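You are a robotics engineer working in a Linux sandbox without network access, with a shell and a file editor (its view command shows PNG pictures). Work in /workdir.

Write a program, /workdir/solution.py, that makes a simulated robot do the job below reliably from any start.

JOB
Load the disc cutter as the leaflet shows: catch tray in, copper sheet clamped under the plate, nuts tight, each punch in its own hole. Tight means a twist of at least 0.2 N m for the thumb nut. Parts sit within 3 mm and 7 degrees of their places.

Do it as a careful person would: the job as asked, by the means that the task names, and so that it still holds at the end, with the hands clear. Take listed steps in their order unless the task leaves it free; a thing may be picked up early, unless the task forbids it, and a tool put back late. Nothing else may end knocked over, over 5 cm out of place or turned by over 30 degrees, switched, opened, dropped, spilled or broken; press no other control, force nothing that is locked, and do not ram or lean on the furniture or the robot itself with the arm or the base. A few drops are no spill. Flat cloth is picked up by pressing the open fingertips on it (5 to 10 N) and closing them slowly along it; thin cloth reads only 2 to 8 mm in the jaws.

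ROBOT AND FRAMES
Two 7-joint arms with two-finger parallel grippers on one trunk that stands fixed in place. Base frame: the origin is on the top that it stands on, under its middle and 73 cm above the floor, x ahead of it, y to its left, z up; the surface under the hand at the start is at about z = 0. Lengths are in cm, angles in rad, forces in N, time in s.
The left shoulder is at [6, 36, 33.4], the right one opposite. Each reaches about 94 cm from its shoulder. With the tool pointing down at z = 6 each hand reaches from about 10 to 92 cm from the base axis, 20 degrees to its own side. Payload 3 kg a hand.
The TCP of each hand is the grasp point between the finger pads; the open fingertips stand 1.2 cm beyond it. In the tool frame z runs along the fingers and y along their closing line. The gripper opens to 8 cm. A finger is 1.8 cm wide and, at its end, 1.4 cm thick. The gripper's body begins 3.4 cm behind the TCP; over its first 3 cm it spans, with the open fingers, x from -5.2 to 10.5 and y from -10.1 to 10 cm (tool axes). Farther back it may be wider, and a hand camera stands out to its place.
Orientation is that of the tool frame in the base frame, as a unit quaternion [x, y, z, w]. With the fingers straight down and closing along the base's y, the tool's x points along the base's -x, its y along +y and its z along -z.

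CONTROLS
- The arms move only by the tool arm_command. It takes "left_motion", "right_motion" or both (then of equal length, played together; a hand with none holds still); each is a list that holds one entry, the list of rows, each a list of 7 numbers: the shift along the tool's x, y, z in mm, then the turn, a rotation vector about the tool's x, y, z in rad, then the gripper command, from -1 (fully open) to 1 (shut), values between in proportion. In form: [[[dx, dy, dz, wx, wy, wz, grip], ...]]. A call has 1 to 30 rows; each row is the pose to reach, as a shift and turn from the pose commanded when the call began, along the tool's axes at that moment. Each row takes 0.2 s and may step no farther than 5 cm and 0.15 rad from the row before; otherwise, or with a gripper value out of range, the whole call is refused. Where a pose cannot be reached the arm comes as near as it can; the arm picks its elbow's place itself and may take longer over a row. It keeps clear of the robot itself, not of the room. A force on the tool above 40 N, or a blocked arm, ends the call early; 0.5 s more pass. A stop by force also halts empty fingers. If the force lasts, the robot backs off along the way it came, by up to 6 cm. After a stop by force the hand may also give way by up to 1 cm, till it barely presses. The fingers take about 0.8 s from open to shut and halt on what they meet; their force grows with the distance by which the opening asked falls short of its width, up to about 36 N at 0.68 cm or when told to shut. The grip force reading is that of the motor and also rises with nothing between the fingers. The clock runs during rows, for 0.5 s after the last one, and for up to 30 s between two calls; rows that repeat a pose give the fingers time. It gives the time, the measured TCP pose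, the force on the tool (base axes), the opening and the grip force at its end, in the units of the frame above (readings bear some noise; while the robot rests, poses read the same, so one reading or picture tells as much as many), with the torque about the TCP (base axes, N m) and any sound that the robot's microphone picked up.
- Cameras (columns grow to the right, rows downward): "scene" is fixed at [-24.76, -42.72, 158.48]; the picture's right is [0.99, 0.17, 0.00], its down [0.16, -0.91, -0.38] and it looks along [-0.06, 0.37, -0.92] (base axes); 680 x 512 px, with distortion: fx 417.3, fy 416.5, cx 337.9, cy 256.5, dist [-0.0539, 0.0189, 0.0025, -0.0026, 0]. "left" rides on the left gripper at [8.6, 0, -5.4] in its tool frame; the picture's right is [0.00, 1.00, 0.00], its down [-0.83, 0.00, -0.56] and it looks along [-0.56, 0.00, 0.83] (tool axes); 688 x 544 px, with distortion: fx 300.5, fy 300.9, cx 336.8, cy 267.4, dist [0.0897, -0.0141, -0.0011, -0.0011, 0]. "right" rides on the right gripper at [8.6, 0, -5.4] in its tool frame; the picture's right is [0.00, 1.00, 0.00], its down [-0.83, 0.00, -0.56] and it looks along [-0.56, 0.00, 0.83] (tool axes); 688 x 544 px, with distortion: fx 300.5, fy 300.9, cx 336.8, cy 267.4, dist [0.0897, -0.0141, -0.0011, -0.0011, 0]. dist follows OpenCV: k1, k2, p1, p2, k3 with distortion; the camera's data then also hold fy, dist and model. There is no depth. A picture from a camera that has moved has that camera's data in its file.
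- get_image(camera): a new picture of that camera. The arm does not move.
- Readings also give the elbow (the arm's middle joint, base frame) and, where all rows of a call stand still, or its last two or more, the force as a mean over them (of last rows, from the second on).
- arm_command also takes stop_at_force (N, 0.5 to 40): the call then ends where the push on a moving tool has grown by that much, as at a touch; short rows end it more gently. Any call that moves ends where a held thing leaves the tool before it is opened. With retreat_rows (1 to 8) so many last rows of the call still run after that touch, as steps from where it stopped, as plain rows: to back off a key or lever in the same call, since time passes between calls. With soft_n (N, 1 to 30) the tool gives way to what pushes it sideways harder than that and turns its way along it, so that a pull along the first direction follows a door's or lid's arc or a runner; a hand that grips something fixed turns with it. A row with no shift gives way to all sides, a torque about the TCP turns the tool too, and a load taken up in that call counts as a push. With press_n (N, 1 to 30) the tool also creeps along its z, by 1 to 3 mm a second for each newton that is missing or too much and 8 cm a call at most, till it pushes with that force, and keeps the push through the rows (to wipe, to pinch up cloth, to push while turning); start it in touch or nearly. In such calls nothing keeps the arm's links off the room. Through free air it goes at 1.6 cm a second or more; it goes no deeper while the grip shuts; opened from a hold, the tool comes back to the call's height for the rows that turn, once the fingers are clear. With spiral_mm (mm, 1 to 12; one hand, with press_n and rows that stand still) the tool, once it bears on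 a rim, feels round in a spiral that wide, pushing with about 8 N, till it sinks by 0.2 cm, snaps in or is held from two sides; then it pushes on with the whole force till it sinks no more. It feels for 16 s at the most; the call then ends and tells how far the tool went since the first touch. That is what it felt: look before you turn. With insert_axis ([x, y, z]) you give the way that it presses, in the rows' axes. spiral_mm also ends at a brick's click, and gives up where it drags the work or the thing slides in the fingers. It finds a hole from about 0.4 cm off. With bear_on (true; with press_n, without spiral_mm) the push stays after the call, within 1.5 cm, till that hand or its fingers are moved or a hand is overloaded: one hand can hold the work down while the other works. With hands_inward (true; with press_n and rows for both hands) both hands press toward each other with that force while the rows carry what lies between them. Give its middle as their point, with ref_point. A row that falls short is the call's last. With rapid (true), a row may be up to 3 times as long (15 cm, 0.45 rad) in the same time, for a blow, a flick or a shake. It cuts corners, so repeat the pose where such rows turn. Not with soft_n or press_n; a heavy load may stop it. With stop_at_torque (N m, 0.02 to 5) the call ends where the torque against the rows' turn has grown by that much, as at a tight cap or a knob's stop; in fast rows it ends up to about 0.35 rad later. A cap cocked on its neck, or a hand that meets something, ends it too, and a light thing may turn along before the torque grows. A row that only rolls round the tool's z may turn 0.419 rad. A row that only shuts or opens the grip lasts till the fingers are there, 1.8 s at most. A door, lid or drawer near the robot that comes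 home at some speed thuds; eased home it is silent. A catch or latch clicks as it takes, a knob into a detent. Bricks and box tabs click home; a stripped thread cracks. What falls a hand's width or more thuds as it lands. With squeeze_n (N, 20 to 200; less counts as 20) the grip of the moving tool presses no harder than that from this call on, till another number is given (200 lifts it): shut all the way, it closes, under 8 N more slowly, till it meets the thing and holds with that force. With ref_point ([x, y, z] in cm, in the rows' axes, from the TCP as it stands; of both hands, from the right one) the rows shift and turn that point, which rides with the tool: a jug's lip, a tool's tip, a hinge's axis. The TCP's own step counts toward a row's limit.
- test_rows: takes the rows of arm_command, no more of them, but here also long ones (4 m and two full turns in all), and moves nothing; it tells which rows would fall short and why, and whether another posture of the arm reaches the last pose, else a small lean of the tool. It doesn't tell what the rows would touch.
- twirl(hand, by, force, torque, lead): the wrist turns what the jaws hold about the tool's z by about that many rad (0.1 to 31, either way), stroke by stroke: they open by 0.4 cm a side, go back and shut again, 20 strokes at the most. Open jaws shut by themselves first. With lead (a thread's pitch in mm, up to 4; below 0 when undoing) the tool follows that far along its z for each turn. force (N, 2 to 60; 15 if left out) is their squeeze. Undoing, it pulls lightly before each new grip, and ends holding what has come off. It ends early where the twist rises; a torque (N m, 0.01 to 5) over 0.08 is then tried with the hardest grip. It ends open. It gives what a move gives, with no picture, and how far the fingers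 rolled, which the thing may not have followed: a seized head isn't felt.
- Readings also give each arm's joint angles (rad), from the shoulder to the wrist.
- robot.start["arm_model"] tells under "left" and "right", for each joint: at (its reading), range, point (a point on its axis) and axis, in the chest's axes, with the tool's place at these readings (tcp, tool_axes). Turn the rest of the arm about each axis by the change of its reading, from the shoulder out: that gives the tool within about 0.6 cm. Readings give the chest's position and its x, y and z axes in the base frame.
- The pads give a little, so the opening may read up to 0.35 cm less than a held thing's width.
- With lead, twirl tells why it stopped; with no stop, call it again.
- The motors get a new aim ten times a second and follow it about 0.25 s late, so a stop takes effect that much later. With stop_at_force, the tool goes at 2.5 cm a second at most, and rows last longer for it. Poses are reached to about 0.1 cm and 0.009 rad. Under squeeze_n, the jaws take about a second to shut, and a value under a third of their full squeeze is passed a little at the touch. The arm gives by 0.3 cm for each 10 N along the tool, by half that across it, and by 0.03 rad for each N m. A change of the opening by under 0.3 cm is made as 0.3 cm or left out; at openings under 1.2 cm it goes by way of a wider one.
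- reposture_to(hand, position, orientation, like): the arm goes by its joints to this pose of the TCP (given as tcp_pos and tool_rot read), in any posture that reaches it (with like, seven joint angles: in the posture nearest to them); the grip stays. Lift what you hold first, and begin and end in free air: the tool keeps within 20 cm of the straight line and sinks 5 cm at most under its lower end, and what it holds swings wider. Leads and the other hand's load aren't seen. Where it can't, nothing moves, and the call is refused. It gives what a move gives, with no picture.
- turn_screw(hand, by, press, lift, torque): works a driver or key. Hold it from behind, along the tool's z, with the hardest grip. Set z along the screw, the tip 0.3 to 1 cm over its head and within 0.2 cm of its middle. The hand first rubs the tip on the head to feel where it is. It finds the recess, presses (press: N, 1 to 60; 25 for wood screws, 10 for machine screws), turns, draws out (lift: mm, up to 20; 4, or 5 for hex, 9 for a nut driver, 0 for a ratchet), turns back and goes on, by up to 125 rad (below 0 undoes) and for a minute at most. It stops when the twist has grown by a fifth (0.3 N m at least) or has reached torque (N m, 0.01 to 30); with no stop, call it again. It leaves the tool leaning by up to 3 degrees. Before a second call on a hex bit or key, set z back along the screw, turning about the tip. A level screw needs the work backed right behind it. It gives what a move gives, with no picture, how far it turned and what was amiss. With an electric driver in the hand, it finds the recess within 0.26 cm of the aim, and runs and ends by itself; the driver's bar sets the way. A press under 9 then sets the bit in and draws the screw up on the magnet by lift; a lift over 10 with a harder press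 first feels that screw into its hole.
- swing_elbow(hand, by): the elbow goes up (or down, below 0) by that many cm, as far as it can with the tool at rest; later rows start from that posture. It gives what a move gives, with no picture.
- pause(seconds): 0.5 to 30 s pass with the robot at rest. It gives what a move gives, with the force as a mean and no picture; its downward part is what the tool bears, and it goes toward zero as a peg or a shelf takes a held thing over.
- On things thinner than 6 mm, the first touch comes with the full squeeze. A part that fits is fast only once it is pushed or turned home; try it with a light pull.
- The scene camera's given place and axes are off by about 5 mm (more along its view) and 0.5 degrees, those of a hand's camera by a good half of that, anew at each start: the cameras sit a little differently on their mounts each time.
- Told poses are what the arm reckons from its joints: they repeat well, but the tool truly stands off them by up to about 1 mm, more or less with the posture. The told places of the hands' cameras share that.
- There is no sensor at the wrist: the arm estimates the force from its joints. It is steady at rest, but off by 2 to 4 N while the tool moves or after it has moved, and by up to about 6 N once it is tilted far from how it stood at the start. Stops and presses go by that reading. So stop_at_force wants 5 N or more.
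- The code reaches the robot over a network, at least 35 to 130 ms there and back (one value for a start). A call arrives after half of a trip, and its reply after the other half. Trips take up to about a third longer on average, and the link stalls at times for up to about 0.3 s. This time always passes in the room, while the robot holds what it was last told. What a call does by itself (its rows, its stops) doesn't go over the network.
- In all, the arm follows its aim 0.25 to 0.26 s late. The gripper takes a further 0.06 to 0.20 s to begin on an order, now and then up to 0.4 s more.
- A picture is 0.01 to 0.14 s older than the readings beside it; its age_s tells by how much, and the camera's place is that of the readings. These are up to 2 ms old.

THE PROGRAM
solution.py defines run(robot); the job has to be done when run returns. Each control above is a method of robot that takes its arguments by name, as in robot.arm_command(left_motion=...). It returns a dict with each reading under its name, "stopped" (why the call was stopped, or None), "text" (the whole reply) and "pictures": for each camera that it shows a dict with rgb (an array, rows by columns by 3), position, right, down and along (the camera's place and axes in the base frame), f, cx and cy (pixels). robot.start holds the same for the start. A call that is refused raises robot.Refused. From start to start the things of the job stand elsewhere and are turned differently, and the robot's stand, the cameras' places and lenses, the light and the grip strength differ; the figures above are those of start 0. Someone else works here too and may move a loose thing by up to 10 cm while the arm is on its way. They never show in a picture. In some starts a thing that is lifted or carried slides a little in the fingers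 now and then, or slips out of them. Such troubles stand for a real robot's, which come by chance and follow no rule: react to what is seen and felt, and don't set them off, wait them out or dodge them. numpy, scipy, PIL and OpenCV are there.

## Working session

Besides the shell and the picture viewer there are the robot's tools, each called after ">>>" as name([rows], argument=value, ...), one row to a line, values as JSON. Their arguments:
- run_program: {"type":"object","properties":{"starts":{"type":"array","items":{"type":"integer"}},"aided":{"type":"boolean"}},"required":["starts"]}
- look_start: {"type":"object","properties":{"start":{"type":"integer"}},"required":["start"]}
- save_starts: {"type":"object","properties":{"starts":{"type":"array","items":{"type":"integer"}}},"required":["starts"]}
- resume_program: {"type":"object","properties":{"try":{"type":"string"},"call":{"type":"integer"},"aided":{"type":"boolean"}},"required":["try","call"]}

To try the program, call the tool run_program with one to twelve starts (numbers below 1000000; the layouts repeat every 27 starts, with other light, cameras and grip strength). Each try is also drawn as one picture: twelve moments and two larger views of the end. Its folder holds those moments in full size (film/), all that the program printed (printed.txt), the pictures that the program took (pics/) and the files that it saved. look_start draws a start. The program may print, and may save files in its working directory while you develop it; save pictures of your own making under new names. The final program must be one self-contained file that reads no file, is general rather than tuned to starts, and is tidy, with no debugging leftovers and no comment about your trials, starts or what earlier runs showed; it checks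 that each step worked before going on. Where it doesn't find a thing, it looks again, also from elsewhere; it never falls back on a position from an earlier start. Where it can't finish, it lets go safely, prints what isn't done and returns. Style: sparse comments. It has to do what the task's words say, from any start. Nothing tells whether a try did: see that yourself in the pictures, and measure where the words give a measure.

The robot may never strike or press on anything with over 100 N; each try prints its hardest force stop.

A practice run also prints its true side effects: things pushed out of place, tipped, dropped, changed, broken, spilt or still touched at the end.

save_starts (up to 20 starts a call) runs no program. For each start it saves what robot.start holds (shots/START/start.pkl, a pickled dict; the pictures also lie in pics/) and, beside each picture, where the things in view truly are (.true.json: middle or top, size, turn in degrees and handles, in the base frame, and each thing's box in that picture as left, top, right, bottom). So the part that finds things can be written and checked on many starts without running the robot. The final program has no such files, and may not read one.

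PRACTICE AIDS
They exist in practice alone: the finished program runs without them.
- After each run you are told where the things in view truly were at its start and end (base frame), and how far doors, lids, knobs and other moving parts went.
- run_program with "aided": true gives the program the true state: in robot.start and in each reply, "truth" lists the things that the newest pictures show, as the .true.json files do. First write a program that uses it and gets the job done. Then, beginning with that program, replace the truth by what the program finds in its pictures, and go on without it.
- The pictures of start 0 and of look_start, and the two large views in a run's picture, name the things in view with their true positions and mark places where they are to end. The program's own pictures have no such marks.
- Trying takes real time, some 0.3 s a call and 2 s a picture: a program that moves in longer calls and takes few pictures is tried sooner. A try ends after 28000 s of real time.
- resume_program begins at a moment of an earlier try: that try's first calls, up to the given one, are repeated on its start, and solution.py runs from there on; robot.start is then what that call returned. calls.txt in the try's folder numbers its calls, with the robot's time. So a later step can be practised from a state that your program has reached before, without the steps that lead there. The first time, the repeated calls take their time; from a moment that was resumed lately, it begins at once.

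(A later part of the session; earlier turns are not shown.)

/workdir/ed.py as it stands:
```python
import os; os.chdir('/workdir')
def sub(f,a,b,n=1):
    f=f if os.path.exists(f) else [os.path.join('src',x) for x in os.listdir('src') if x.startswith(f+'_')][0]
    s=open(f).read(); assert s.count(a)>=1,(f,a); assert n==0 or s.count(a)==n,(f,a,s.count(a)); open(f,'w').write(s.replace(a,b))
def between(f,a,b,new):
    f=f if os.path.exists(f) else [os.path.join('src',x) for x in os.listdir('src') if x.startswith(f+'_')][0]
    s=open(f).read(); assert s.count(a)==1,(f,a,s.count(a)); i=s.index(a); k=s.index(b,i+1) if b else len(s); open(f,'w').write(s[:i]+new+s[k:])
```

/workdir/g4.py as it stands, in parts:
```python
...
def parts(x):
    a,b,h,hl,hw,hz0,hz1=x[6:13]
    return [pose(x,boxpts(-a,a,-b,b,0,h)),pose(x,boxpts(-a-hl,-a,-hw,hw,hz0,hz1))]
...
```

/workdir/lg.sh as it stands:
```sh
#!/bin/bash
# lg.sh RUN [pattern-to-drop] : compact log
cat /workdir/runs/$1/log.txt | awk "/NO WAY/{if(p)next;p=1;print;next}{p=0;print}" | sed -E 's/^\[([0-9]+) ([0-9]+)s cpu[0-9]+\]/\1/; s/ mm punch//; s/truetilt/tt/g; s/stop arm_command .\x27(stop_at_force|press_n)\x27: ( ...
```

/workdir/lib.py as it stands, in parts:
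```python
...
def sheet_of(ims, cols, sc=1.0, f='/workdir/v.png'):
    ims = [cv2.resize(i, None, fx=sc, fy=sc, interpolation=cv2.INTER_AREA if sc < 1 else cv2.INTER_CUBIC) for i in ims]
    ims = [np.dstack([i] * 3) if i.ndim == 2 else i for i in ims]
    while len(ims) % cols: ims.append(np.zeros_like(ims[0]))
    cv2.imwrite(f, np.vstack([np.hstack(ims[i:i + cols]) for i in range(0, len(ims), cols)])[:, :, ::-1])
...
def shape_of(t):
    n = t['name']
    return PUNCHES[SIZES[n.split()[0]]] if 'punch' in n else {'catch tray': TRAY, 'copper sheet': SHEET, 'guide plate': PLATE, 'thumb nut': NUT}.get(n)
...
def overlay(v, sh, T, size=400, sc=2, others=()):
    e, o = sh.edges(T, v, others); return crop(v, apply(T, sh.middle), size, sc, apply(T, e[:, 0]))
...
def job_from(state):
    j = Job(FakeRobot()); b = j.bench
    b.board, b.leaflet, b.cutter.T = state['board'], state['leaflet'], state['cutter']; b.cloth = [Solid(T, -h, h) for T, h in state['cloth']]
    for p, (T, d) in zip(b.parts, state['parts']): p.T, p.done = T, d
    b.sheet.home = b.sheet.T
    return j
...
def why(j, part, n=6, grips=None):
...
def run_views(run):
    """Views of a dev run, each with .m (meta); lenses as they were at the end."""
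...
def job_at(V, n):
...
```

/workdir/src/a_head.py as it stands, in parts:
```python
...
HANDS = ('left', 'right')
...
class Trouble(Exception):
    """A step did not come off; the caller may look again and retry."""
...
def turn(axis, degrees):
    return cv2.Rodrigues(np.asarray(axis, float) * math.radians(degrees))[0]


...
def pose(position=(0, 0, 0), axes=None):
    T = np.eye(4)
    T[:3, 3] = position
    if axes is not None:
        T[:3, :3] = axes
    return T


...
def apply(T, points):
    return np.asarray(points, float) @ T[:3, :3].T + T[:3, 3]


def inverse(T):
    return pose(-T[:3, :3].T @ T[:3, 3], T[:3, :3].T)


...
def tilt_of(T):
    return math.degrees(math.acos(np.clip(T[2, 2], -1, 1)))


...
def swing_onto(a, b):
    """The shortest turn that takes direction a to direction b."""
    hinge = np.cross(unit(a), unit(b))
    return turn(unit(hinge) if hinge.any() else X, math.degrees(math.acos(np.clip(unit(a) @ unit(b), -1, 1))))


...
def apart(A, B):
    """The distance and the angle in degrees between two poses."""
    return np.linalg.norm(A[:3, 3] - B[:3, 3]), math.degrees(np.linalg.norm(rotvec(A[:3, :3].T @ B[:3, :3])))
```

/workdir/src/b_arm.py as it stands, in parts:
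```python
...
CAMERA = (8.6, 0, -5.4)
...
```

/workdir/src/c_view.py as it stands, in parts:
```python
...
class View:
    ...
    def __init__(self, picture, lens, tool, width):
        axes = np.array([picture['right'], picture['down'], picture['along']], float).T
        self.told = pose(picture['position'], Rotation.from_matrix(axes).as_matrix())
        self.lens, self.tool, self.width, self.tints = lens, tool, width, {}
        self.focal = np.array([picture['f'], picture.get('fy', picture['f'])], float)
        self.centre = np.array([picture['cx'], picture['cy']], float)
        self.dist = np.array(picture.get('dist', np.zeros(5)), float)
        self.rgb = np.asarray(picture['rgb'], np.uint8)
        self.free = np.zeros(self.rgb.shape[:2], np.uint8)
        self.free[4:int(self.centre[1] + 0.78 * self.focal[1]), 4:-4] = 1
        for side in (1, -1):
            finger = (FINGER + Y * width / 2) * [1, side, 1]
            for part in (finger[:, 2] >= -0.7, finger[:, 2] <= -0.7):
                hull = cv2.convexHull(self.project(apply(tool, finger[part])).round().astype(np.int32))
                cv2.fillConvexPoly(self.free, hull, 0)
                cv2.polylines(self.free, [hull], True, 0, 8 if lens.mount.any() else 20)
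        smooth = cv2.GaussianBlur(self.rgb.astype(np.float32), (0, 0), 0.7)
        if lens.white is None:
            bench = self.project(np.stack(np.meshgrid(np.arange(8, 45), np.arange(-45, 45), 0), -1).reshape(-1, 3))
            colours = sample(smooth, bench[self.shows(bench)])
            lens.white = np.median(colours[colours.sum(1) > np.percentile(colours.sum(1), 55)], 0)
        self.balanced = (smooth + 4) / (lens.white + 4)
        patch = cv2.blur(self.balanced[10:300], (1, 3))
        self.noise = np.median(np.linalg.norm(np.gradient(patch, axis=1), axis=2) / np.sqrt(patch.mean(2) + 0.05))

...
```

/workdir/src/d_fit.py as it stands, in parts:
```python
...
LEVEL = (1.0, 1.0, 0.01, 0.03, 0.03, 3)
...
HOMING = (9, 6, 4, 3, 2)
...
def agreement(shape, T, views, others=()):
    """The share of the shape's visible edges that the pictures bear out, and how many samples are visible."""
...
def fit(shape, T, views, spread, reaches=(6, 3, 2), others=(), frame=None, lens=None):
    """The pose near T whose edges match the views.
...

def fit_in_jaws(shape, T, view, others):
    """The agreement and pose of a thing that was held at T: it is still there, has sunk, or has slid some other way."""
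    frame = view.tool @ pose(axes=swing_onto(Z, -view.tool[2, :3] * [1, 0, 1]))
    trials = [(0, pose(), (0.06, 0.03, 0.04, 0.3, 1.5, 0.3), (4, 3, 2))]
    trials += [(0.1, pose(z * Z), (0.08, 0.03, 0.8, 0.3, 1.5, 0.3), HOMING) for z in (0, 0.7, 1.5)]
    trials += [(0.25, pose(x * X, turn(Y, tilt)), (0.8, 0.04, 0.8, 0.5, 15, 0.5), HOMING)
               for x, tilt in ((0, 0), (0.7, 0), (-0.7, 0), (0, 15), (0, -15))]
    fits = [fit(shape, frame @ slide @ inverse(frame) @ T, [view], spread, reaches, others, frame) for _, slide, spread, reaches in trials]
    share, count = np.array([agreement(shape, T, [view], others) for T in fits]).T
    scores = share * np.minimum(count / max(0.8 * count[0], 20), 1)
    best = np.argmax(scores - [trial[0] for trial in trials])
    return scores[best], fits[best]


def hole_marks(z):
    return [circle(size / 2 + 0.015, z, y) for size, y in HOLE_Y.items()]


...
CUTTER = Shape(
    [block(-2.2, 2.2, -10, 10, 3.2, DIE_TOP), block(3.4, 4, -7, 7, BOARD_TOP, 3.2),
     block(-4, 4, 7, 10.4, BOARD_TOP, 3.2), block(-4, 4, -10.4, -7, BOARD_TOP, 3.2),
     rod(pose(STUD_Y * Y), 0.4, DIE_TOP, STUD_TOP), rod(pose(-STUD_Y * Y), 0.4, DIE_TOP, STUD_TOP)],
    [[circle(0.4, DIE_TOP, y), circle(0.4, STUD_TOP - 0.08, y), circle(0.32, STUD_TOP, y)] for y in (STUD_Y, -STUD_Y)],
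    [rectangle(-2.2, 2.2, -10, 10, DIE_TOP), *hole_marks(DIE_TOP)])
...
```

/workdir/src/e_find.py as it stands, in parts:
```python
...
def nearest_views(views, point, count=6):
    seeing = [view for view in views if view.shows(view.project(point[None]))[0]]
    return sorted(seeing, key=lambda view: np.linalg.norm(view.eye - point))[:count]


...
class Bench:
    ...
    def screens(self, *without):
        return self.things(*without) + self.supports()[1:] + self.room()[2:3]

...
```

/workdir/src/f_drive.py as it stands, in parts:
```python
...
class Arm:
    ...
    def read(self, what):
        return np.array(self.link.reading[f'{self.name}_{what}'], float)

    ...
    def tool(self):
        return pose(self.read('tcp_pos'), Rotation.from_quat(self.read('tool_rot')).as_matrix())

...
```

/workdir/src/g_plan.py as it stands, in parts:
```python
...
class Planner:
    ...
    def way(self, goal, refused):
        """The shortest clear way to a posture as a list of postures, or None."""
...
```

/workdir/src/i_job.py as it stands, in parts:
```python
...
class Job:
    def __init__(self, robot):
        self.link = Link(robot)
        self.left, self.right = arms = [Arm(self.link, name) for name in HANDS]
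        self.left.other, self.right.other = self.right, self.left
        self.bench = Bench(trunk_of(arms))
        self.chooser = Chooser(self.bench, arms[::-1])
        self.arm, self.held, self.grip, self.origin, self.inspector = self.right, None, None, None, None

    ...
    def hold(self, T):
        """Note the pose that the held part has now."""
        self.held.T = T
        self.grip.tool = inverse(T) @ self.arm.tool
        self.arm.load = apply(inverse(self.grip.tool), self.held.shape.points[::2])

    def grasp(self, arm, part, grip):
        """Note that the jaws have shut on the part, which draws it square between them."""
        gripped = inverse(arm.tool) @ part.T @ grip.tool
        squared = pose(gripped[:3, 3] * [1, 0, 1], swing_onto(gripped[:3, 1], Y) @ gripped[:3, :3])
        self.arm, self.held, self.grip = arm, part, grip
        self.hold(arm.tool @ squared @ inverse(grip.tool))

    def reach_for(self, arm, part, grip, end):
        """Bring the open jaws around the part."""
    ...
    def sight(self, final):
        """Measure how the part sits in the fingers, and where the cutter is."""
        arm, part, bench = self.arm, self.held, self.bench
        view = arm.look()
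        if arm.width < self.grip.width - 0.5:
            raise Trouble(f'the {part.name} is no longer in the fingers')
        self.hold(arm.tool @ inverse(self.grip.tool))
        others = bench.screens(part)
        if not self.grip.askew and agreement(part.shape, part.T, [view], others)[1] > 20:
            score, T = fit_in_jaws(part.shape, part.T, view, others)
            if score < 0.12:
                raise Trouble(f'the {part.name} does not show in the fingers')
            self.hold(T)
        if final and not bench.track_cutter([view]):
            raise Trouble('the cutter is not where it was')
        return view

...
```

```bash
cd /workdir && cat > t.py <<'EOF'
exec(open('/workdir/lib.py').read())
for run in sys.argv[1:]:
  for mode in ('told', 'tool'):
    V = run_views(run); ns = list(V.meta)
    def get_(n):
        v = V[n]
        if mode == 'tool': v.told = pose(apply(v.tool, CAMERA), v.told[:3, :3])
        return v
    first_move = next(n for n in ns if V.meta[n]['tag'] == 'reach_for')
    sv = [get_(n) for n in ns if n < first_move][1:15]
    C = V.meta[first_move]['state']['cutter']
    for h in HANDS:
        L = V.lenses[h]; L.mount = np.zeros(6); hv = [v for v in sv if v.lens is L]
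        T = fit(CUTTER, C, hv, LEVEL, (12, 8, 5, 3, 2, 2), lens=L)
        each = np.array([fit(CUTTER, T, [v], LEVEL, (4, 3, 2))[:2, 3] - T[:2, 3] for v in hv if agreement(CUTTER, T, [v])[1] > 150])
        ys = []
        for n in ns:
            m = V.meta[n]
            if m['tag'] == 'sight' and m['hand'] == h and m['held'] >= 3:
                v = get_(n); j = job_from(m['state']); p = j.bench.parts[m['held']]
                P = v.tool @ inverse(m['grip'])
                if agreement(p.shape, P, [v])[1] > 20:
                    F = fit(p.shape, P, [v], (0.05, 0.3, 0.3, 0.1, 1, 0.1), (6, 4, 3, 2), frame=v.tool)
                    ys.append(apply(inverse(v.tool) @ F, p.shape.middle)[1])
        print(run, mode, h, 'agree %.3f' % agreement(CUTTER, T, hv)[0], 'cutter', (T[:2, 3]).round(2), 'scatter', each.std(0).round(3), 'mount', L.mount[:3].round(2), 'held y', len(ys), *(np.round([np.median(ys), np.std(ys)], 3) if ys else []))
EOF
(python3 t.py 030_start110 025_start0 > o1.txt &  python3 t.py 030_start109 030_start111 > o2.txt; wait); cat o1.txt o2.txt
```

```text
030_start110 told left agree 0.892 cutter [33.68  9.21] scatter [0.011 0.016] mount [-0.02 -0.06 -0.2 ] held y 24 0.0 0.091
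030_start110 told right agree 0.897 cutter [33.64  9.09] scatter [0.003 0.021] mount [-0.2   0.29  0.04] held y 15 -0.049 0.023
030_start110 tool left agree 0.896 cutter [33.58  9.13] scatter [0.009 0.017] mount [-0.03 -0.03 -0.3 ] held y 24 0.018 0.013
030_start110 tool right agree 0.888 cutter [33.61  9.04] scatter [0.004 0.027] mount [-0.18  0.25  0.06] held y 15 -0.002 0.011
025_start0 told left agree 0.880 cutter [28.68  4.14] scatter [0.009 0.013] mount [-0.28 -0.14  0.42] held y 6 0.092 0.021
025_start0 told right agree 0.945 cutter [28.62  4.11] scatter [0.004 0.015] mount [-0.02  0.33  0.08] held y 18 -0.027 0.025
025_start0 tool left agree 0.886 cutter [28.56  4.1 ] scatter [0.006 0.016] mount [-0.31 -0.09  0.31] held y 6 -0.029 0.016
025_start0 tool right agree 0.948 cutter [28.58  4.07] scatter [0.006 0.009] mount [-0.01  0.27  0.1 ] held y 18 0.016 0.011
030_start109 told left agree 0.914 cutter [33.4   9.12] scatter [0.01  0.014] mount [-0.15 -0.21 -0.02] held y 20 0.114 0.121
030_start109 told right agree 0.822 cutter [33.49  9.04] scatter [0.02  0.033] mount [ 0.04 -0.05 -0.26] held y 21 0.069 0.021
030_start109 tool left agree 0.917 cutter [33.51  9.17] scatter [0.007 0.014] mount [-0.14 -0.17 -0.13] held y 20 0.012 0.015
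030_start109 tool right agree 0.841 cutter [33.51  9.11] scatter [0.014 0.028] mount [ 0.04 -0.11 -0.24] held y 21 0.033 0.013
030_start111 told left agree 0.816 cutter [33.51  4.33] scatter [0.023 0.028] mount [-0.09  0.07 -0.3 ] held y 9 0.023 0.04
030_start111 told right agree 0.882 cutter [33.56  4.16] scatter [0.011 0.017] mount [-0.08  0.36 -0.48] held y 18 0.042 0.025
030_start111 tool left agree 0.805 cutter [33.54  4.24] scatter [0.02  0.042] mount [-0.07  0.17 -0.38] held y 9 0.021 0.029
030_start111 tool right agree 0.869 cutter [33.6   4.14] scatter [0.019 0.018] mount [-0.06  0.35 -0.46] held y 18 0.024 0.012
```

```bash
cd /workdir && W=175 ./lg.sh 030_start109 | sed -n '/MOVE 10/,$p' | grep -v -E "^[0-9]+     |stop (7|10|14) " | head -n 95
```

```text
303 MOVE 10 left final cost 0.0+0.0+0.6 pick yaw -60 lean -0  place yaw -90 lean 0 grip [0.0,0.0,4.3]
309   track 10 at[10.0,19.9,3.5] tilt 0 s0.84 ERR[-0.16,-0.1,-0.03] tt 0
312   track 10 at[10.0,19.9,3.6] tilt 0 s0.97 ERR[-0.14,-0.11,-0.01] tt 0
316   sight 10 at[10.1,19.5,10.4] tilt 3 s0.97 ERR[0.0,-0.38,-0.17] tt 0 change [-0.26,-0.1,0.17] 2.5 w 1.01 | cutter 
319 TROUBLE the 10 does not show in the fingers
322 TROUBLE the 10 does not show in the fingers
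323   stop 6 | row 13 (left hand): touch | tcp [-0.18,5.47,10.76] F [0.8,-0.3,-0.7] w 1.01 f 25.5
324   stop 6 | row 2 (left hand): touch | tcp [-0.11,5.44,10.69] F [1.7,-0.7,0.4] w 1.01 f 25.0
394 SURVEY cutter base at[0.0,-0.1,4.5] tilt 0 s0.00 ERR[-0.06,-0.09,-0.05] tt 0 dyaw -0.3 leaflet [18.1,-0.0]
394 MOVE 12 right final cost 0.0+0.0+0.0 pick yaw 90 lean -0  place yaw 105 lean -0 grip [0.0,0.0,4.3]
399   track 12 at[10.1,-15.4,3.6] tilt 0 s0.72 ERR[-0.11,-0.04,-0.04] tt 0
402   track 12 at[10.1,-15.3,3.6] tilt 0 s0.77 ERR[-0.1,0.05,-0.03] tt 0
407   sight 12 at[10.1,-15.3,10.6] tilt 0 s0.77 ERR[-0.06,0.06,-0.08] tt 0 change [-0.0,0.03,0.0] 0.0 w 1.19 | cutter 
410   sight 12 at[-0.0,4.0,15.0] tilt 0 s0.77 ERR[-0.1,0.03,-0.1] tt 0 change [0.0,0.03,0.0] 0.2 w 1.19 | cutter [-0.05,-0.14,-0.02] tt 0 dyaw -0.3
413   sight 12 at[0.1,4.0,9.7] tilt 0 s0.77 ERR[-0.1,0.06,-0.1] tt 0 change [-0.01,0.01,-0.02] 0.4 w 1.19 | cutter [-0.05,-0.12,0.01] tt 0 dyaw -0.4
416   lower True short [-0.02,0.09,-0.07] F [-0.6,-0.6,2.3]
422   seat True 12 at[0.1,4.0,8.0] tilt 0 s0.67 ERR[-0.06,-0.03,0.08] tt 0 rel [0.01,4.1,5.28]
422   -> DONE 12 at[0.1,4.0,8.0] tilt 0 s0.67 ERR[-0.06,-0.03,0.08] tt 0
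422 MOVE 14 right final cost 0.0+0.1+0.6 pick yaw 75 lean 0  place yaw 90 lean 0 grip [0.0,0.0,4.3]
427   track 14 at[3.9,-27.2,3.5] tilt 0 s0.92 ERR[-0.09,0.09,-0.12] tt 0
430   track 14 at[3.9,-27.2,3.5] tilt 0 s0.75 ERR[-0.08,0.05,-0.05] tt 0
435   sight 14 at[3.8,-27.2,10.5] tilt 0 s0.75 ERR[-0.08,0.07,-0.08] tt 0 change [-0.03,0.05,-0.01] -0.2 w 1.4 | cutter 
438   sight 14 at[0.0,2.0,14.9] tilt 0 s0.75 ERR[-0.15,0.11,-0.07] tt 0 change [-0.03,0.01,-0.02] 0.1 w 1.4 | cutter [-0.04,-0.14,-0.02] tt 0 dyaw -0.4
441   sight 14 at[0.0,1.9,9.8] tilt 1 s0.75 ERR[-0.14,0.02,-0.04] tt 0 change [0.04,-0.01,0.02] 0.6 w 1.4 | cutter [-0.04,-0.12,0.0] tt 0 dyaw -0.5
444   lower True short [0.03,0.07,-0.09] F [0.8,-1.3,0.5]
450   seat True 14 at[0.0,2.0,8.0] tilt 0 s0.56 ERR[-0.13,-0.02,0.13] tt 0 rel [-0.0,2.09,5.3]
450   seat True 12 at[0.1,4.0,8.0] tilt 0 s0.58 ERR[-0.1,-0.03,0.08] tt 0 rel [0.01,4.1,5.25]
450   -> DONE 14 at[0.0,2.0,8.0] tilt 0 s0.56 ERR[-0.13,-0.02,0.13] tt 0
450 MOVE 16 right final cost 3.2+0.6+2.3 pick yaw 178 lean 1 RELAY place yaw -90 lean -0 grip [-0.62,0.0,1.45]
455   track 16 at[-12.8,17.0,0.9] tilt 92 s0.56 ERR[-0.14,-0.07,-0.0] tt 90
458   track 16 at[-12.7,17.0,1.0] tilt 92 s0.24 ERR[-0.07,-0.08,0.12] tt 90
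463   sight 16 at[-12.7,17.0,8.0] tilt 92 s0.24 ERR[-0.02,-0.05,0.1] tt 90 change [0.02,0.04,0.0] -0.3 w 1.51 | cutter 
468   sight 16 at[2.5,-7.3,28.9] tilt 44 s0.24 ERR[-0.11,-0.19,0.1] tt 43 change [0.06,0.0,0.02] -1.2 w 1.51 | cutter 
477   sight 16 at[2.4,-7.1,28.0] tilt 43 s0.24 ERR[-0.11,-0.05,-0.78] tt 43 change [-0.59,0.04,0.65] 0.2 w 1.55 | cutter 
482   sight 16 at[-0.0,-0.2,14.9] tilt 1 s0.24 ERR[-0.4,0.4,-0.58] tt 1 change [-0.05,0.06,-0.02] -0.8 w 1.55 | cutter [-0.11,-0.05,-0.04] tt 0 dyaw -0.3
485   sight 16 at[-0.1,-0.2,9.7] tilt 0 s0.24 ERR[-0.38,0.42,-0.57] tt 1 change [-0.0,0.02,-0.0] 0.0 w 1.55 | cutter [-0.12,-0.04,-0.01] tt 0 dyaw -0.3
492   lower False short [0.08,-0.07,0.58] F [1.6,-0.8,0.9]
496   sight 16 at[-0.2,-0.1,14.9] tilt 2 s0.24 ERR[-0.44,0.42,-0.56] tt 1 change [-0.07,0.03,-0.01] -1.3 w 1.55 | cutter [-0.16,-0.03,-0.05] tt 0 dyaw -0.3
499   sight 16 at[-0.0,-0.2,9.7] tilt 1 s0.24 ERR[-0.39,0.38,-0.58] tt 1 change [0.02,0.01,0.01] 0.3 w 1.55 | cutter [-0.11,-0.06,-0.02] tt 0 dyaw -0.3
506   lower False short [0.1,-0.04,0.58] F [1.9,1.0,2.3]
510   sight 16 at[-0.2,-0.1,14.9] tilt 3 s0.24 ERR[-0.42,0.49,-0.56] tt 2 change [-0.04,-0.03,-0.01] -0.8 w 1.58 | cutter [-0.13,-0.04,-0.03] tt 0 dyaw -0.3
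513   sight 16 at[-0.0,-0.2,9.7] tilt 0 s0.24 ERR[-0.39,0.43,-0.6] tt 1 change [0.01,0.01,0.01] 0.2 w 1.58 | cutter [-0.13,-0.03,-0.04] tt 0 dyaw -0.3
520   lower False short [-0.01,0.01,0.59] F [1.9,0.2,-0.5]
521 TROUBLE the 16 could not be set down where it should go
524   sight 16 at[-0.3,-0.0,16.9] tilt 4 s0.24 ERR[-0.43,0.39,-0.58] tt 2 change [-0.04,-0.0,-0.01] -0.8 w 1.58 | cutter 
527 TROUBLE the 16 does not show in the fingers
528   stop 6 | row 19 (left hand): touch | tcp [-12.56,-5.32,4.44] F [0.3,-1.2,0.5] w 1.58 f 25.0
529   stop 6 | row 2 (left hand): touch | tcp [-12.56,-5.33,4.44] F [-0.4,0.2,0.9] w 1.58 f 24.7
589 SURVEY cutter base at[-0.0,-0.1,4.6] tilt 0 s0.00 ERR[-0.07,-0.1,-0.05] tt 0 dyaw -0.3 leaflet [18.2,0.7]
589 MOVE 16 right final cost 0.0+0.0+0.3 pick yaw 122 lean -0  place yaw 90 lean -0 grip [0.0,0.0,4.3]
595   track 16 at[-12.7,-5.4,2.6] tilt 0 s0.94 ERR[-0.14,0.03,-0.12] tt 0
598   track 16 at[-12.7,-5.4,2.7] tilt 0 s0.82 ERR[-0.13,0.04,-0.02] tt 0
602   sight 16 at[-12.7,-5.4,9.6] tilt 0 s0.82 ERR[-0.16,0.05,-0.06] tt 1 change [-0.01,0.07,-0.01] -0.0 w 1.58 | cutter 
605   sight 16 at[-0.1,-0.2,15.0] tilt 0 s0.82 ERR[-0.17,0.09,-0.09] tt 0 change [0.0,0.01,-0.01] 0.5 w 1.58 | cutter [-0.05,-0.1,-0.04] tt 0 dyaw -0.4
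608   sight 16 at[0.0,-0.2,9.7] tilt 1 s0.82 ERR[-0.11,0.07,-0.09] tt 1 change [0.02,-0.04,-0.02] 1.0 w 1.58 | cutter [-0.0,-0.15,0.03] tt 0 dyaw -0.5
611   lower True short [-0.02,0.1,-0.08] F [0.8,-1.8,1.8]
617   seat True 16 at[0.0,-0.2,7.9] tilt 1 s0.68 ERR[-0.13,-0.02,0.02] tt 0 rel [-0.04,-0.04,5.22]
617   seat True 12 at[0.1,4.0,7.9] tilt 0 s0.60 ERR[-0.07,-0.06,0.04] tt 0 rel [0.02,4.09,5.23]
617   seat False 14 at[0.1,2.0,8.8] tilt 1 s0.42 ERR[-0.1,-0.04,0.91] tt 0 rel [-0.0,2.15,6.1]
617 TROUBLE the 14 has shifted
660   seat True 14 at[-0.0,2.0,7.9] tilt 1 s0.46 ERR[-0.19,-0.03,0.0] tt 0 rel [-0.08,2.12,5.18]
673 SURVEY cutter base at[-0.0,-0.1,4.6] tilt 0 s0.00 ERR[-0.06,-0.12,-0.03] tt 0 dyaw -0.3 leaflet [18.2,-0.0]
673 MOVE 19 right final cost 0.0+0.0+0.1 pick yaw 166 lean -0  place yaw 90 lean -0 grip [0.0,0.0,4.3]
679   track 19 at[-21.6,0.1,2.6] tilt 0 s0.88 ERR[-0.23,-0.05,-0.09] tt 0
682   track 19 at[-21.6,0.1,2.7] tilt 0 s0.85 ERR[-0.21,-0.07,0.01] tt 0
687   sight 19 at[-21.6,0.0,9.7] tilt 0 s0.85 ERR[-0.15,-0.02,0.03] tt 0 change [0.01,0.04,0.01] 0.2 w 1.91 | cutter 
690   sight 19 at[-0.1,-2.7,14.9] tilt 1 s0.85 ERR[-0.05,0.08,-0.0] tt 0 change [0.04,0.03,0.03] 0.4 w 1.91 | cutter [-0.01,-0.11,-0.03] tt 0 dyaw -0.4
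693   sight 19 at[0.0,-2.7,9.7] tilt 1 s0.85 ERR[-0.12,0.12,-0.09] tt 1 change [0.01,-0.0,-0.01] 0.7 w 1.91 | cutter [-0.03,-0.14,0.03] tt 0 dyaw -0.5
696   lower True short [-0.02,0.06,-0.05] F [0.0,-2.4,0.9]
702   seat True 19 at[0.1,-2.7,7.8] tilt 1 s0.75 ERR[-0.1,-0.1,-0.09] tt 0 rel [-0.01,-2.53,5.11]
702   seat True 12 at[0.1,4.0,8.0] tilt 0 s0.59 ERR[-0.08,-0.06,0.09] tt 0 rel [-0.01,4.11,5.28]
702   seat False 14 at[0.0,2.0,7.3] tilt 0 s0.46 ERR[-0.1,-0.05,-0.58] tt 0 rel [-0.0,2.1,4.61]
702 TROUBLE the 14 has shifted
751   seat True 14 at[-0.0,2.0,7.8] tilt 1 s0.47 ERR[-0.17,-0.02,-0.1] tt 0 rel [-0.0,2.12,5.08]
766 SURVEY cutter base at[-0.0,-0.1,4.6] tilt 0 s0.00 ERR[-0.06,-0.1,-0.03] tt 0 dyaw -0.3 leaflet [18.2,-0.0]
766 TROUBLE the 10 cannot be taken
825 SURVEY cutter base at[-0.0,-0.1,4.6] tilt 0 s0.00 ERR[-0.06,-0.11,-0.05] tt 0 dyaw -0.3 leaflet [18.2,-0.0]
825 MOVE 22 right final cost 3.7+1.4+1.3 pick yaw -180 lean -15 RELAY place yaw -120 lean 0 grip [-0.49,0.0,1.32]
830   track 22 at[-13.8,24.0,1.2] tilt 90 s0.52 ERR[-0.22,-0.08,-0.05] tt 90
833   track 22 at[-13.8,24.0,1.1] tilt 90 s0.23 ERR[-0.27,-0.12,-0.08] tt 90
838   sight 22 at[-13.8,23.9,8.2] tilt 89 s0.23 ERR[-0.3,-0.11,-0.01] tt 90 change [-0.03,0.03,-0.02] -0.6 w 2.16 | cutter 
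840   stop reposture_to {} | stopped (right hand): the held thing left the tool | tcp [-15.11,7.59,23.26] F [-0.6,-2.5,-0.3] w 0.0 f 19.7 ['heard: thud']
840 TROUBLE a part slipped out of the fingers
885   seat False 22 at[-0.1,-5.4,7.6] tilt 1 s0.19 ERR[19.39,11.19,6.41] tt 90 rel [0.03,-5.29,4.89]
899 SURVEY cutter base at[-0.0,-0.1,4.6] tilt 0 s0.00 ERR[-0.06,-0.11,-0.03] tt 0 dyaw -0.3 leaflet [18.2,-0.0]
899 MOVE 22 left final cost 3.2+0.3+0.0 pick yaw 154 lean -0 RELAY place yaw 90 lean -0 grip [-0.32,0.0,1.45]
904   track 22 at[-19.7,-16.6,1.2] tilt 90 s0.61 ERR[-0.22,0.04,-0.02] tt 90
907   track 22 at[-19.7,-16.5,1.2] tilt 90 s0.33 ERR[-0.24,0.05,-0.03] tt 90
911   sight 22 at[-19.7,-16.5,8.3] tilt 90 s0.33 ERR[-0.18,0.05,-0.01] tt 90 change [0.01,0.04,-0.07] -0.4 w 2.12 | cutter 
916   sight 22 at[2.6,-11.0,28.9] tilt 45 s0.33 ERR[0.02,-0.06,0.12] tt 45 change [0.0,-0.0,0.01] 0.0 w 2.12 | cutter 
925   sight 22 at[2.4,-11.0,28.9] tilt 44 s0.33 ERR[-0.03,-0.1,0.11] tt 45 change [-0.02,0.0,0.0] -0.6 w 2.16 | cutter 
930   sight 22 at[-0.1,-5.4,14.7] tilt 0 s0.33 ERR[-0.07,-0.01,-0.03] tt 1 change [-0.01,0.03,0.13] 0.1 w 2.16 | cutter [-0.0,-0.16,-0.01] tt 0 dyaw -0.3
933   sight 22 at[0.0,-5.4,9.8] tilt 0 s0.33 ERR[-0.13,-0.05,0.0] tt 1 change [0.0,0.03,-0.02] 0.6 w 2.16 | cutter [-0.01,-0.19,0.02] tt 0 dyaw -0.4
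936   lower True short [0.01,0.07,-0.07] F [0.4,-0.6,2.5]
942   seat True 22 at[-0.0,-5.5,7.9] tilt 1 s0.70 ERR[-0.17,-0.07,0.03] tt 0 rel [-0.05,-5.34,5.21]
```

```bash
cd /workdir && cat > t.py <<'EOF'
exec(open('/workdir/lib.py').read())
ims = []
for run in ('030_start109', '030_start110'):
    V = run_views(run); ns = list(V.meta); n = ns[-1]
    j = job_at(V, n); b = j.bench; p = b.punches[0]
    for k in ns[::-1]:
        if V.meta[k]['state']['parts'][5][0] is not None: p.T = V.meta[k]['state']['parts'][5][0]; break
    print(run, (p.middle - b.board[:3, 3]).round(1), tilt_of(p.T), p.T[:3, 2].round(2))
    why(j, p, 4)
    vs = nearest_views([V[k] for k in ns[-16:]], p.middle, 2)
    ims += [overlay(v, p.shape, p.T, 400, 1.5) for v in vs]
sheet_of(ims, 4, 0.8)
EOF
python3 t.py; W=200 ./lg.sh 030_start109 | sed -n '/^766 SURVEY/,+3p';  W=200 ./lg.sh 030_start110 | tail -n 5
```

```text
030_start109 [7.2 4.5 1.4] 86.2716877995033 [0.1  0.99 0.07]
    y88 l11 grip [-1.07  0.    1.74] [0. 0.] {'tb': -0.61, 'sf': -0.53} ik L/R [1.0, 1.0]
    y88 l11 grip [-1.07  0.    1.74] [0. 0.] {'tb': -0.61, 'sf': -0.53} ik L/R [1.0, 1.0]
    y-92 l-11 grip [1.07 0.   1.74] [0. 0.] {'tb': -0.61, 'sf': -0.53} ik L/R [1.0, 1.0]
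    y88 l11 grip [-1.07  0.    3.99] [0. 0.] {'tb': -0.62, 'sf': -0.38} ik L/R [1.0, 1.0]
030_start110 [-20.3 -33.2   0.6] 89.99981997011926 [-0.91  0.41  0.  ]
    y147 l-29 grip [-1.05  0.    0.4 ] [0. 0.] {'sb': -1.26, 'sf': -0.7, 'trunk': -2.1} ik L/R [1.0, -0.6]
    y147 l-29 grip [-1.05  0.    0.4 ] [0. 0.] {'sb': -1.26, 'sf': -0.7, 'trunk': -2.1} ik L/R [1.0, -0.6]
    y147 l-29 grip [-1.05  0.    0.85] [0. 0.] {'sb': -1.26, 'sf': -0.7, 'trunk': -2.35} ik L/R [1.0, -0.6]
    y147 l-29 grip [-1.05  0.    0.85] [0. 0.] {'sb': -1.26, 'sf': -0.7, 'trunk': -2.35} ik L/R [1.0, -0.6]
766 SURVEY cutter base at[-0.0,-0.1,4.6] tilt 0 s0.00 ERR[-0.06,-0.1,-0.03] tt 0 dyaw -0.3 leaflet [18.2,-0.0]
766     10 at[23.2,21.0,0.6] tilt 90 s0.46 ERR[15.88,16.47,-0.91] tt 90
766     22 at[7.8,4.5,1.2] tilt 84 s0.70 ERR[21.33,-19.63,0.04] tt 90
766 TROUBLE the 10 cannot be taken
839 TROUBLE the 10 cannot be taken
891 SURVEY cutter base at[-0.1,0.0,4.5] tilt 0 s0.00 ERR[0.01,0.07,-0.09] tt 0 dyaw -0.1 leaflet [17.1,-1.3]
891     10 at[-20.3,-33.1,0.6] tilt 90 s0.53 ERR[-0.08,0.1,-0.01] tt 90
891 TROUBLE the 10 cannot be taken
894 END
```

View /workdir/v.png

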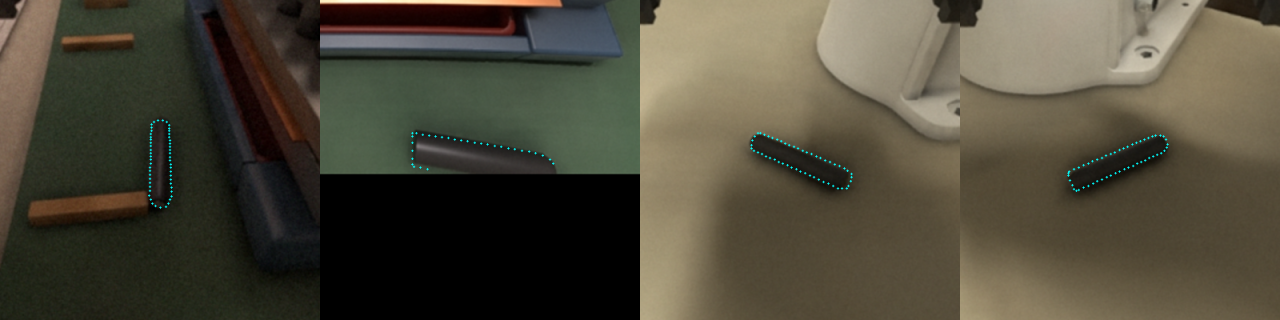

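```bash
cd /workdir && for s in 112 114; do echo == $s; W=170 ./lg.sh 030_start$s | grep -E -B2 -A0 "TROUBLE" | grep -v "^--"; W=170 ./lg.sh 030_start$s | grep -E "MOVE" | cut -c1-110; done
```

```text
== 112
77   sight tray at[0.4,-19.5,8.9] tilt 0 s0.56 ERR[0.08,0.14,0.04] tt 0 dyaw -0.3 change [-0.04,0.02,0.07] 0.1 w 1.52 | cutter 
78   stop reposture_to {} | stopped (left hand): the held thing left the tool | tcp [-0.8,-22.94,15.67] F [-0.6,-1.0,2.2] w 0.0 f 25.3 ['heard: thud']
78 TROUBLE a part slipped out of the fingers
289   track nut at[3.9,26.7,1.8] tilt 0 s0.79 ERR[-0.02,-0.03,-0.03] tt 0
292   stop 18 | row 8 (right hand): the held thing left the tool | tcp [3.88,26.66,5.82] F [-0.8,0.8,-0.4] w 0.0 f 27.3
292 TROUBLE a part slipped out of the fingers
565   stop 14 | row 6 (left hand): touch | tcp [0.11,-2.29,10.67] F [0.3,-1.8,1.4] w 1.89 f 34.9
565   lower False short [0.01,0.01,0.78] F [0.3,-1.8,1.4]
566 TROUBLE the 19 could not be set down where it should go
61 MOVE tray left final cost 1.0+0.2+2.9 pick yaw 72 lean 0  place yaw -0 lean -0 grip [-4.85,0.0,1.92]
135 MOVE tray left final cost 1.0+0.2+2.8 pick yaw 72 lean 0  place yaw -0 lean -0 grip [-4.85,0.0,1.92]
177 MOVE sheet right final cost 0.0+0.4+1.2 pick yaw 90 lean -0  place yaw 90 lean -0 grip [0.0,0.0,0.32]
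208 MOVE plate left final cost 0.1+0.0+2.6 pick yaw -90 lean -0  place yaw -90 lean 0 grip [0.0,0.0,1.45]
248 MOVE nut left final cost 0.0+0.0+0.1 pick yaw -56 lean -0  place yaw -105 lean 0 grip [0.0,0.0,1.42]
279 MOVE nut right final cost 0.0+1.5+0.2 pick yaw 97 lean 0  place yaw 120 lean -0 grip [0.0,0.0,1.42]
350 MOVE nut right final cost 0.0+1.5+0.2 pick yaw 95 lean 0  place yaw 120 lean 0 grip [0.0,0.0,1.42]
415 MOVE 10 left final cost 0.0+0.3+0.8 pick yaw -45 lean 0  place yaw -90 lean 0 grip [0.0,0.0,4.3]
448 MOVE 12 right final cost 0.0+0.0+0.9 pick yaw 90 lean -0  place yaw 90 lean -0 grip [0.0,0.0,4.3]
476 MOVE 14 left final cost 2.0+1.3+4.2 pick yaw -165 lean -30  place yaw -90 lean -30 grip [0.0,0.0,4.3]
505 MOVE 19 left final cost 0.0+0.0+0.0 pick yaw -122 lean -0  place yaw -105 lean 0 grip [0.0,0.0,4.3]
637 MOVE 22 left aside[-12.5,6.0,0.1] cost 3.2+3.1+0.4 pick yaw 6 lean -0 RELAY place yaw 120 lean -0 grip [-0
681 MOVE 16 left final cost 3.2+0.1+0.3 pick yaw 1 lean -0 RELAY place yaw 90 lean -0 grip [-0.62,0.0,1.45]
726 MOVE 19 right final cost 0.0+1.4+0.1 pick yaw 120 lean -0  place yaw 90 lean -0 grip [0.0,0.0,4.3]
754 MOVE 22 right final cost 0.0+0.0+0.0 pick yaw 135 lean -0  place yaw 90 lean -0 grip [0.0,0.0,4.3]
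== 114
148   sight sheet at[-4.5,20.0,9.3] tilt 0 s0.92 ERR[-0.01,-0.08,-0.01] tt 0 dyaw -0.2 change [-0.01,-0.01,0.02] -0.1 w 5.34 | cutter 
150   stop reposture_to {} | stopped (right hand): the held thing left the tool | tcp [-1.66,12.59,11.35] F [1.3,-0.7,1.5] w 3.81 f 0.0
150 TROUBLE a part slipped out of the fingers
270   track plate at[10.5,0.1,2.4] tilt 0 s0.88 ERR[-0.09,-0.03,0.01] tt 0 dyaw 0.1
272   stop 18 | row 6 (left hand): the held thing left the tool | tcp [9.66,0.06,6.12] F [0.9,0.5,-2.0] w 1.09 f 0.0
272 TROUBLE a part slipped out of the fingers
391   sight nut at[-13.2,-6.7,7.8] tilt 0 s0.83 ERR[0.04,-0.04,0.07] tt 0 change [-0.04,0.02,0.0] 0.3 w 2.5 | cutter 
393   stop reposture_to {} | stopped (right hand): the held thing left the tool | tcp [-3.22,-7.6,13.65] F [-0.1,-0.7,-0.1] w 0.0 f 27.4 ['heard: thud']
393 TROUBLE a part slipped out of the fingers
70 MOVE nut right aside[-21.5,4.5,0.1] cost 0.0+0.1+0.6 pick yaw 164 lean 0  place yaw 150 lean 0 grip [0.0,0.
98 MOVE tray right final cost 1.8+0.1+0.0 pick yaw 179 lean 31  place yaw -180 lean 30 grip [-4.85,0.0,1.71]
135 MOVE sheet right final cost 0.0+1.1+1.2 pick yaw 90 lean 0  place yaw 90 lean 0 grip [0.0,0.0,0.32]
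224 MOVE sheet right final cost 1.0+0.7+1.2 pick yaw 62 lean 9  place yaw 90 lean 0 grip [0.0,0.0,0.67]
257 MOVE plate left final cost 1.8+1.9+1.2 pick yaw -90 lean -0  place yaw -90 lean -0 grip [-0.8,0.0,1.77]
346 MOVE plate left final cost 0.7+1.6+1.2 pick yaw -90 lean -0  place yaw -90 lean 0 grip [0.0,0.0,1.77]
378 MOVE nut right final cost 0.0+0.0+0.2 pick yaw 136 lean -0  place yaw 105 lean 0 grip [0.0,0.0,1.42]
467 MOVE nut right final cost 0.0+0.0+0.2 pick yaw 147 lean 0  place yaw 105 lean 0 grip [0.0,0.0,1.42]
497 MOVE nut right final cost 1.6+2.8+0.2 pick yaw -9 lean -15  place yaw 105 lean -15 grip [-0.18,0.0,1.68]
564 MOVE 10 left final cost 0.0+0.0+0.6 pick yaw -60 lean -0  place yaw -90 lean 0 grip [0.0,0.0,4.3]
624 MOVE 12 right final cost 0.0+0.0+0.9 pick yaw 90 lean -0  place yaw 90 lean 0 grip [0.0,0.0,4.3]
654 MOVE 14 left final cost 3.4+2.6+0.6 pick yaw -90 lean 0 RELAY place yaw 90 lean 0 grip [-0.72,0.0,1.0]
700 MOVE 16 right final cost 3.2+0.6+2.3 pick yaw 180 lean -0 RELAY place yaw -90 lean 0 grip [-0.62,0.0,1.45]
750 MOVE 19 left final cost 0.0+0.0+1.8 pick yaw -120 lean -0  place yaw -60 lean 0 grip [0.0,0.0,4.3]
778 MOVE 22 left final cost 0.0+0.3+1.5 pick yaw -44 lean -0  place yaw -120 lean 0 grip [0.0,0.0,4.3]
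```

```bash
cd /workdir && cat > /tmp/e.py <<'EOF'
from ed import *
sub('c', """        self.told = pose(picture['position'], Rotation.from_matrix(axes).as_matrix())
""", """        # The camera is placed from the tool's reading, so that both share the same error.
        self.told = pose(apply(tool, CAMERA), Rotation.from_matrix(axes).as_matrix())
""")
between('d', "def fit_in_jaws", "def hole_marks", '''def fit_in_jaws(shape, taken, last, view, others):
    """The agreement and pose of a held thing: it is as it was taken or last seen, has sunk, or has slid some other way."""
    frame = view.tool @ pose(axes=swing_onto(Z, -view.tool[2, :3] * [1, 0, 1]))
    known = [(0, last)] if all(np.less(apart(taken, last), (0.15, 2))) else [(0.04, last), (0, taken)]
    trials = [(doubt, T, pose(), (0.06, 0.05, 0.04, 0.3, 1.5, 0.3), (4, 3, 2)) for doubt, T in known]
    trials += [(doubt + 0.1, T, pose(z * Z), (0.08, 0.05, 0.8, 0.3, 1.5, 0.3), HOMING) for doubt, T in known for z in (0, 0.7, 1.5)]
    trials += [(0.25, last, pose(x * X, turn(Y, tilt)), (0.8, 0.05, 0.8, 0.5, 15, 0.5), HOMING)
               for x, tilt in ((0, 0), (0.7, 0), (-0.7, 0), (0, 15), (0, -15))]
    fits = [fit(shape, frame @ slide @ inverse(frame) @ T, [view], spread, reaches, others, frame)
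            for _, T, slide, spread, reaches in trials]
    share, count = np.array([agreement(shape, T, [view], others) for T in fits]).T
    scores = share * np.minimum(count / max(0.8 * count[0], 20), 1)
    best = np.argmax(scores - [trial[0] for trial in trials])
    return scores[best], fits[best]


''')
sub('i', """            score, T = fit_in_jaws(part.shape, part.T, view, others)
            if score < 0.12:
                raise Trouble(f'the {part.name} does not show in the fingers')
            self.hold(T)
""", """            score, T = fit_in_jaws(part.shape, arm.tool @ inverse(self.taken), part.T, view, others)
            if score > 0.2:
                self.hold(T)
""")
sub('i', """        self.hold(arm.tool @ squared @ inverse(grip.tool))
""", """        self.hold(arm.tool @ squared @ inverse(grip.tool))
        self.taken = grip.tool
""")
sub('i', "self.arm, self.held, self.grip, self.origin, self.inspector = self.right, None, None, None, None", "self.arm = self.right\n        self.held = self.grip = self.taken = self.origin = self.inspector = None")
EOF
PYTHONPATH=. python3 /tmp/e.py; cat > tsight.py <<'EOF'
exec(open('/workdir/lib.py').read())
def recal(V):
    ns = list(V.meta); first_move = next(n for n in ns if V.meta[n]['tag'] == 'reach_for')
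    sv = [V[n] for n in ns if n < first_move][1:15]; C = V.meta[first_move]['state']['cutter']
    for L in V.lenses.values():
        L.mount = np.zeros(6); fit(CUTTER, C, [v for v in sv if v.lens is L], LEVEL, (12, 8, 5, 3, 2, 2), lens=L)
if __name__ == '__main__':
  for run in sys.argv[1:]:
    V = run_views(run); recal(V); key = None; errs = []; out = []
    for n, m in V.meta.items():
        if m['tag'] == 'reach_for': key = None
        if m['tag'] != 'sight': continue
        v = V[n]; j = job_from(m['state']); p = j.bench.parts[m['held']]
        if key != (m['held'], m['hand']): key, taken, last = (m['held'], m['hand']), m['grip'], m['grip']
        others = j.bench.screens(p); T = v.tool @ inverse(last); s = -1
        if agreement(p.shape, T, [v], others)[1] > 20:
            s, F = fit_in_jaws(p.shape, v.tool @ inverse(taken), T, v, others)
            if s > 0.2: T = F; last = inverse(T) @ v.tool
        ts = [t for t in m['truth'] if shape_of(t) is p.shape]
        if ts:
            t = min(ts, key=lambda t: np.linalg.norm(apply(T, p.shape.middle) - t['centre'])); e = apply(T, p.shape.middle) - t['centre']
            errs.append(np.linalg.norm(e))
            if errs[-1] > 0.3 or abs(tilt_of(T) - t['tilt']) > 3 or s < 0.3: out.append(f"{n} {p.name[:6]} s{s:.2f} e{e.round(1).tolist()} t{tilt_of(T):.0f}/{t['tilt']}")
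    print(run, len(errs), 'median %.2f' % np.median(errs), len(out), out[:8])
EOF
(python3 tsight.py 030_start110 030_start111 030_start112 025_start0 025_start5 > o1.txt &  python3 tsight.py 030_start109 030_start114 025_start10 025_start11 > o2.txt; wait); cat o1.txt o2.txt
```

```text
030_start110 48 median 0.08 0 []
030_start111 36 median 0.13 1 ['297 10 mm  s0.83 e[-0.0, -0.1, -0.3] t2/0']
030_start112 56 median 0.08 3 ['497 14 mm  s-1.00 e[0.1, -0.1, 0.1] t0/1', '695 16 mm  s0.53 e[0.3, 0.1, -0.3] t90/90', '700 16 mm  s-1.00 e[0.1, -0.5, 0.0] t45/45']
025_start0 37 median 0.08 0 []
025_start5 35 median 0.07 1 ['328 14 mm  s-1.00 e[-0.0, 0.0, 0.0] t1/1']
030_start109 50 median 0.11 1 ['838 22 mm  s0.50 e[-0.3, -0.1, 0.0] t89/90']
030_start114 51 median 0.07 3 ['668 14 mm  s-1.00 e[0.1, -0.0, -0.0] t90/89', '674 14 mm  s-1.00 e[-0.0, -0.0, 0.1] t45/46', '719 16 mm  s-1.00 e[-0.1, 0.1, 0.1] t44/45']
025_start10 34 median 0.08 0 []
025_start11 45 median 0.13 5 ['126 guide  s0.50 e[0.0, -0.2, -0.1] t0/13', '129 guide  s0.66 e[0.0, -0.3, -0.2] t0/13', '132 guide  s0.66 e[0.1, -0.3, -0.2] t1/13', '442 10 mm  s0.95 e[-0.0, -0.3, 0.0] t1/1', '445 10 mm  s0.82 e[-0.0, -0.3, -0.0] t1/1']
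```

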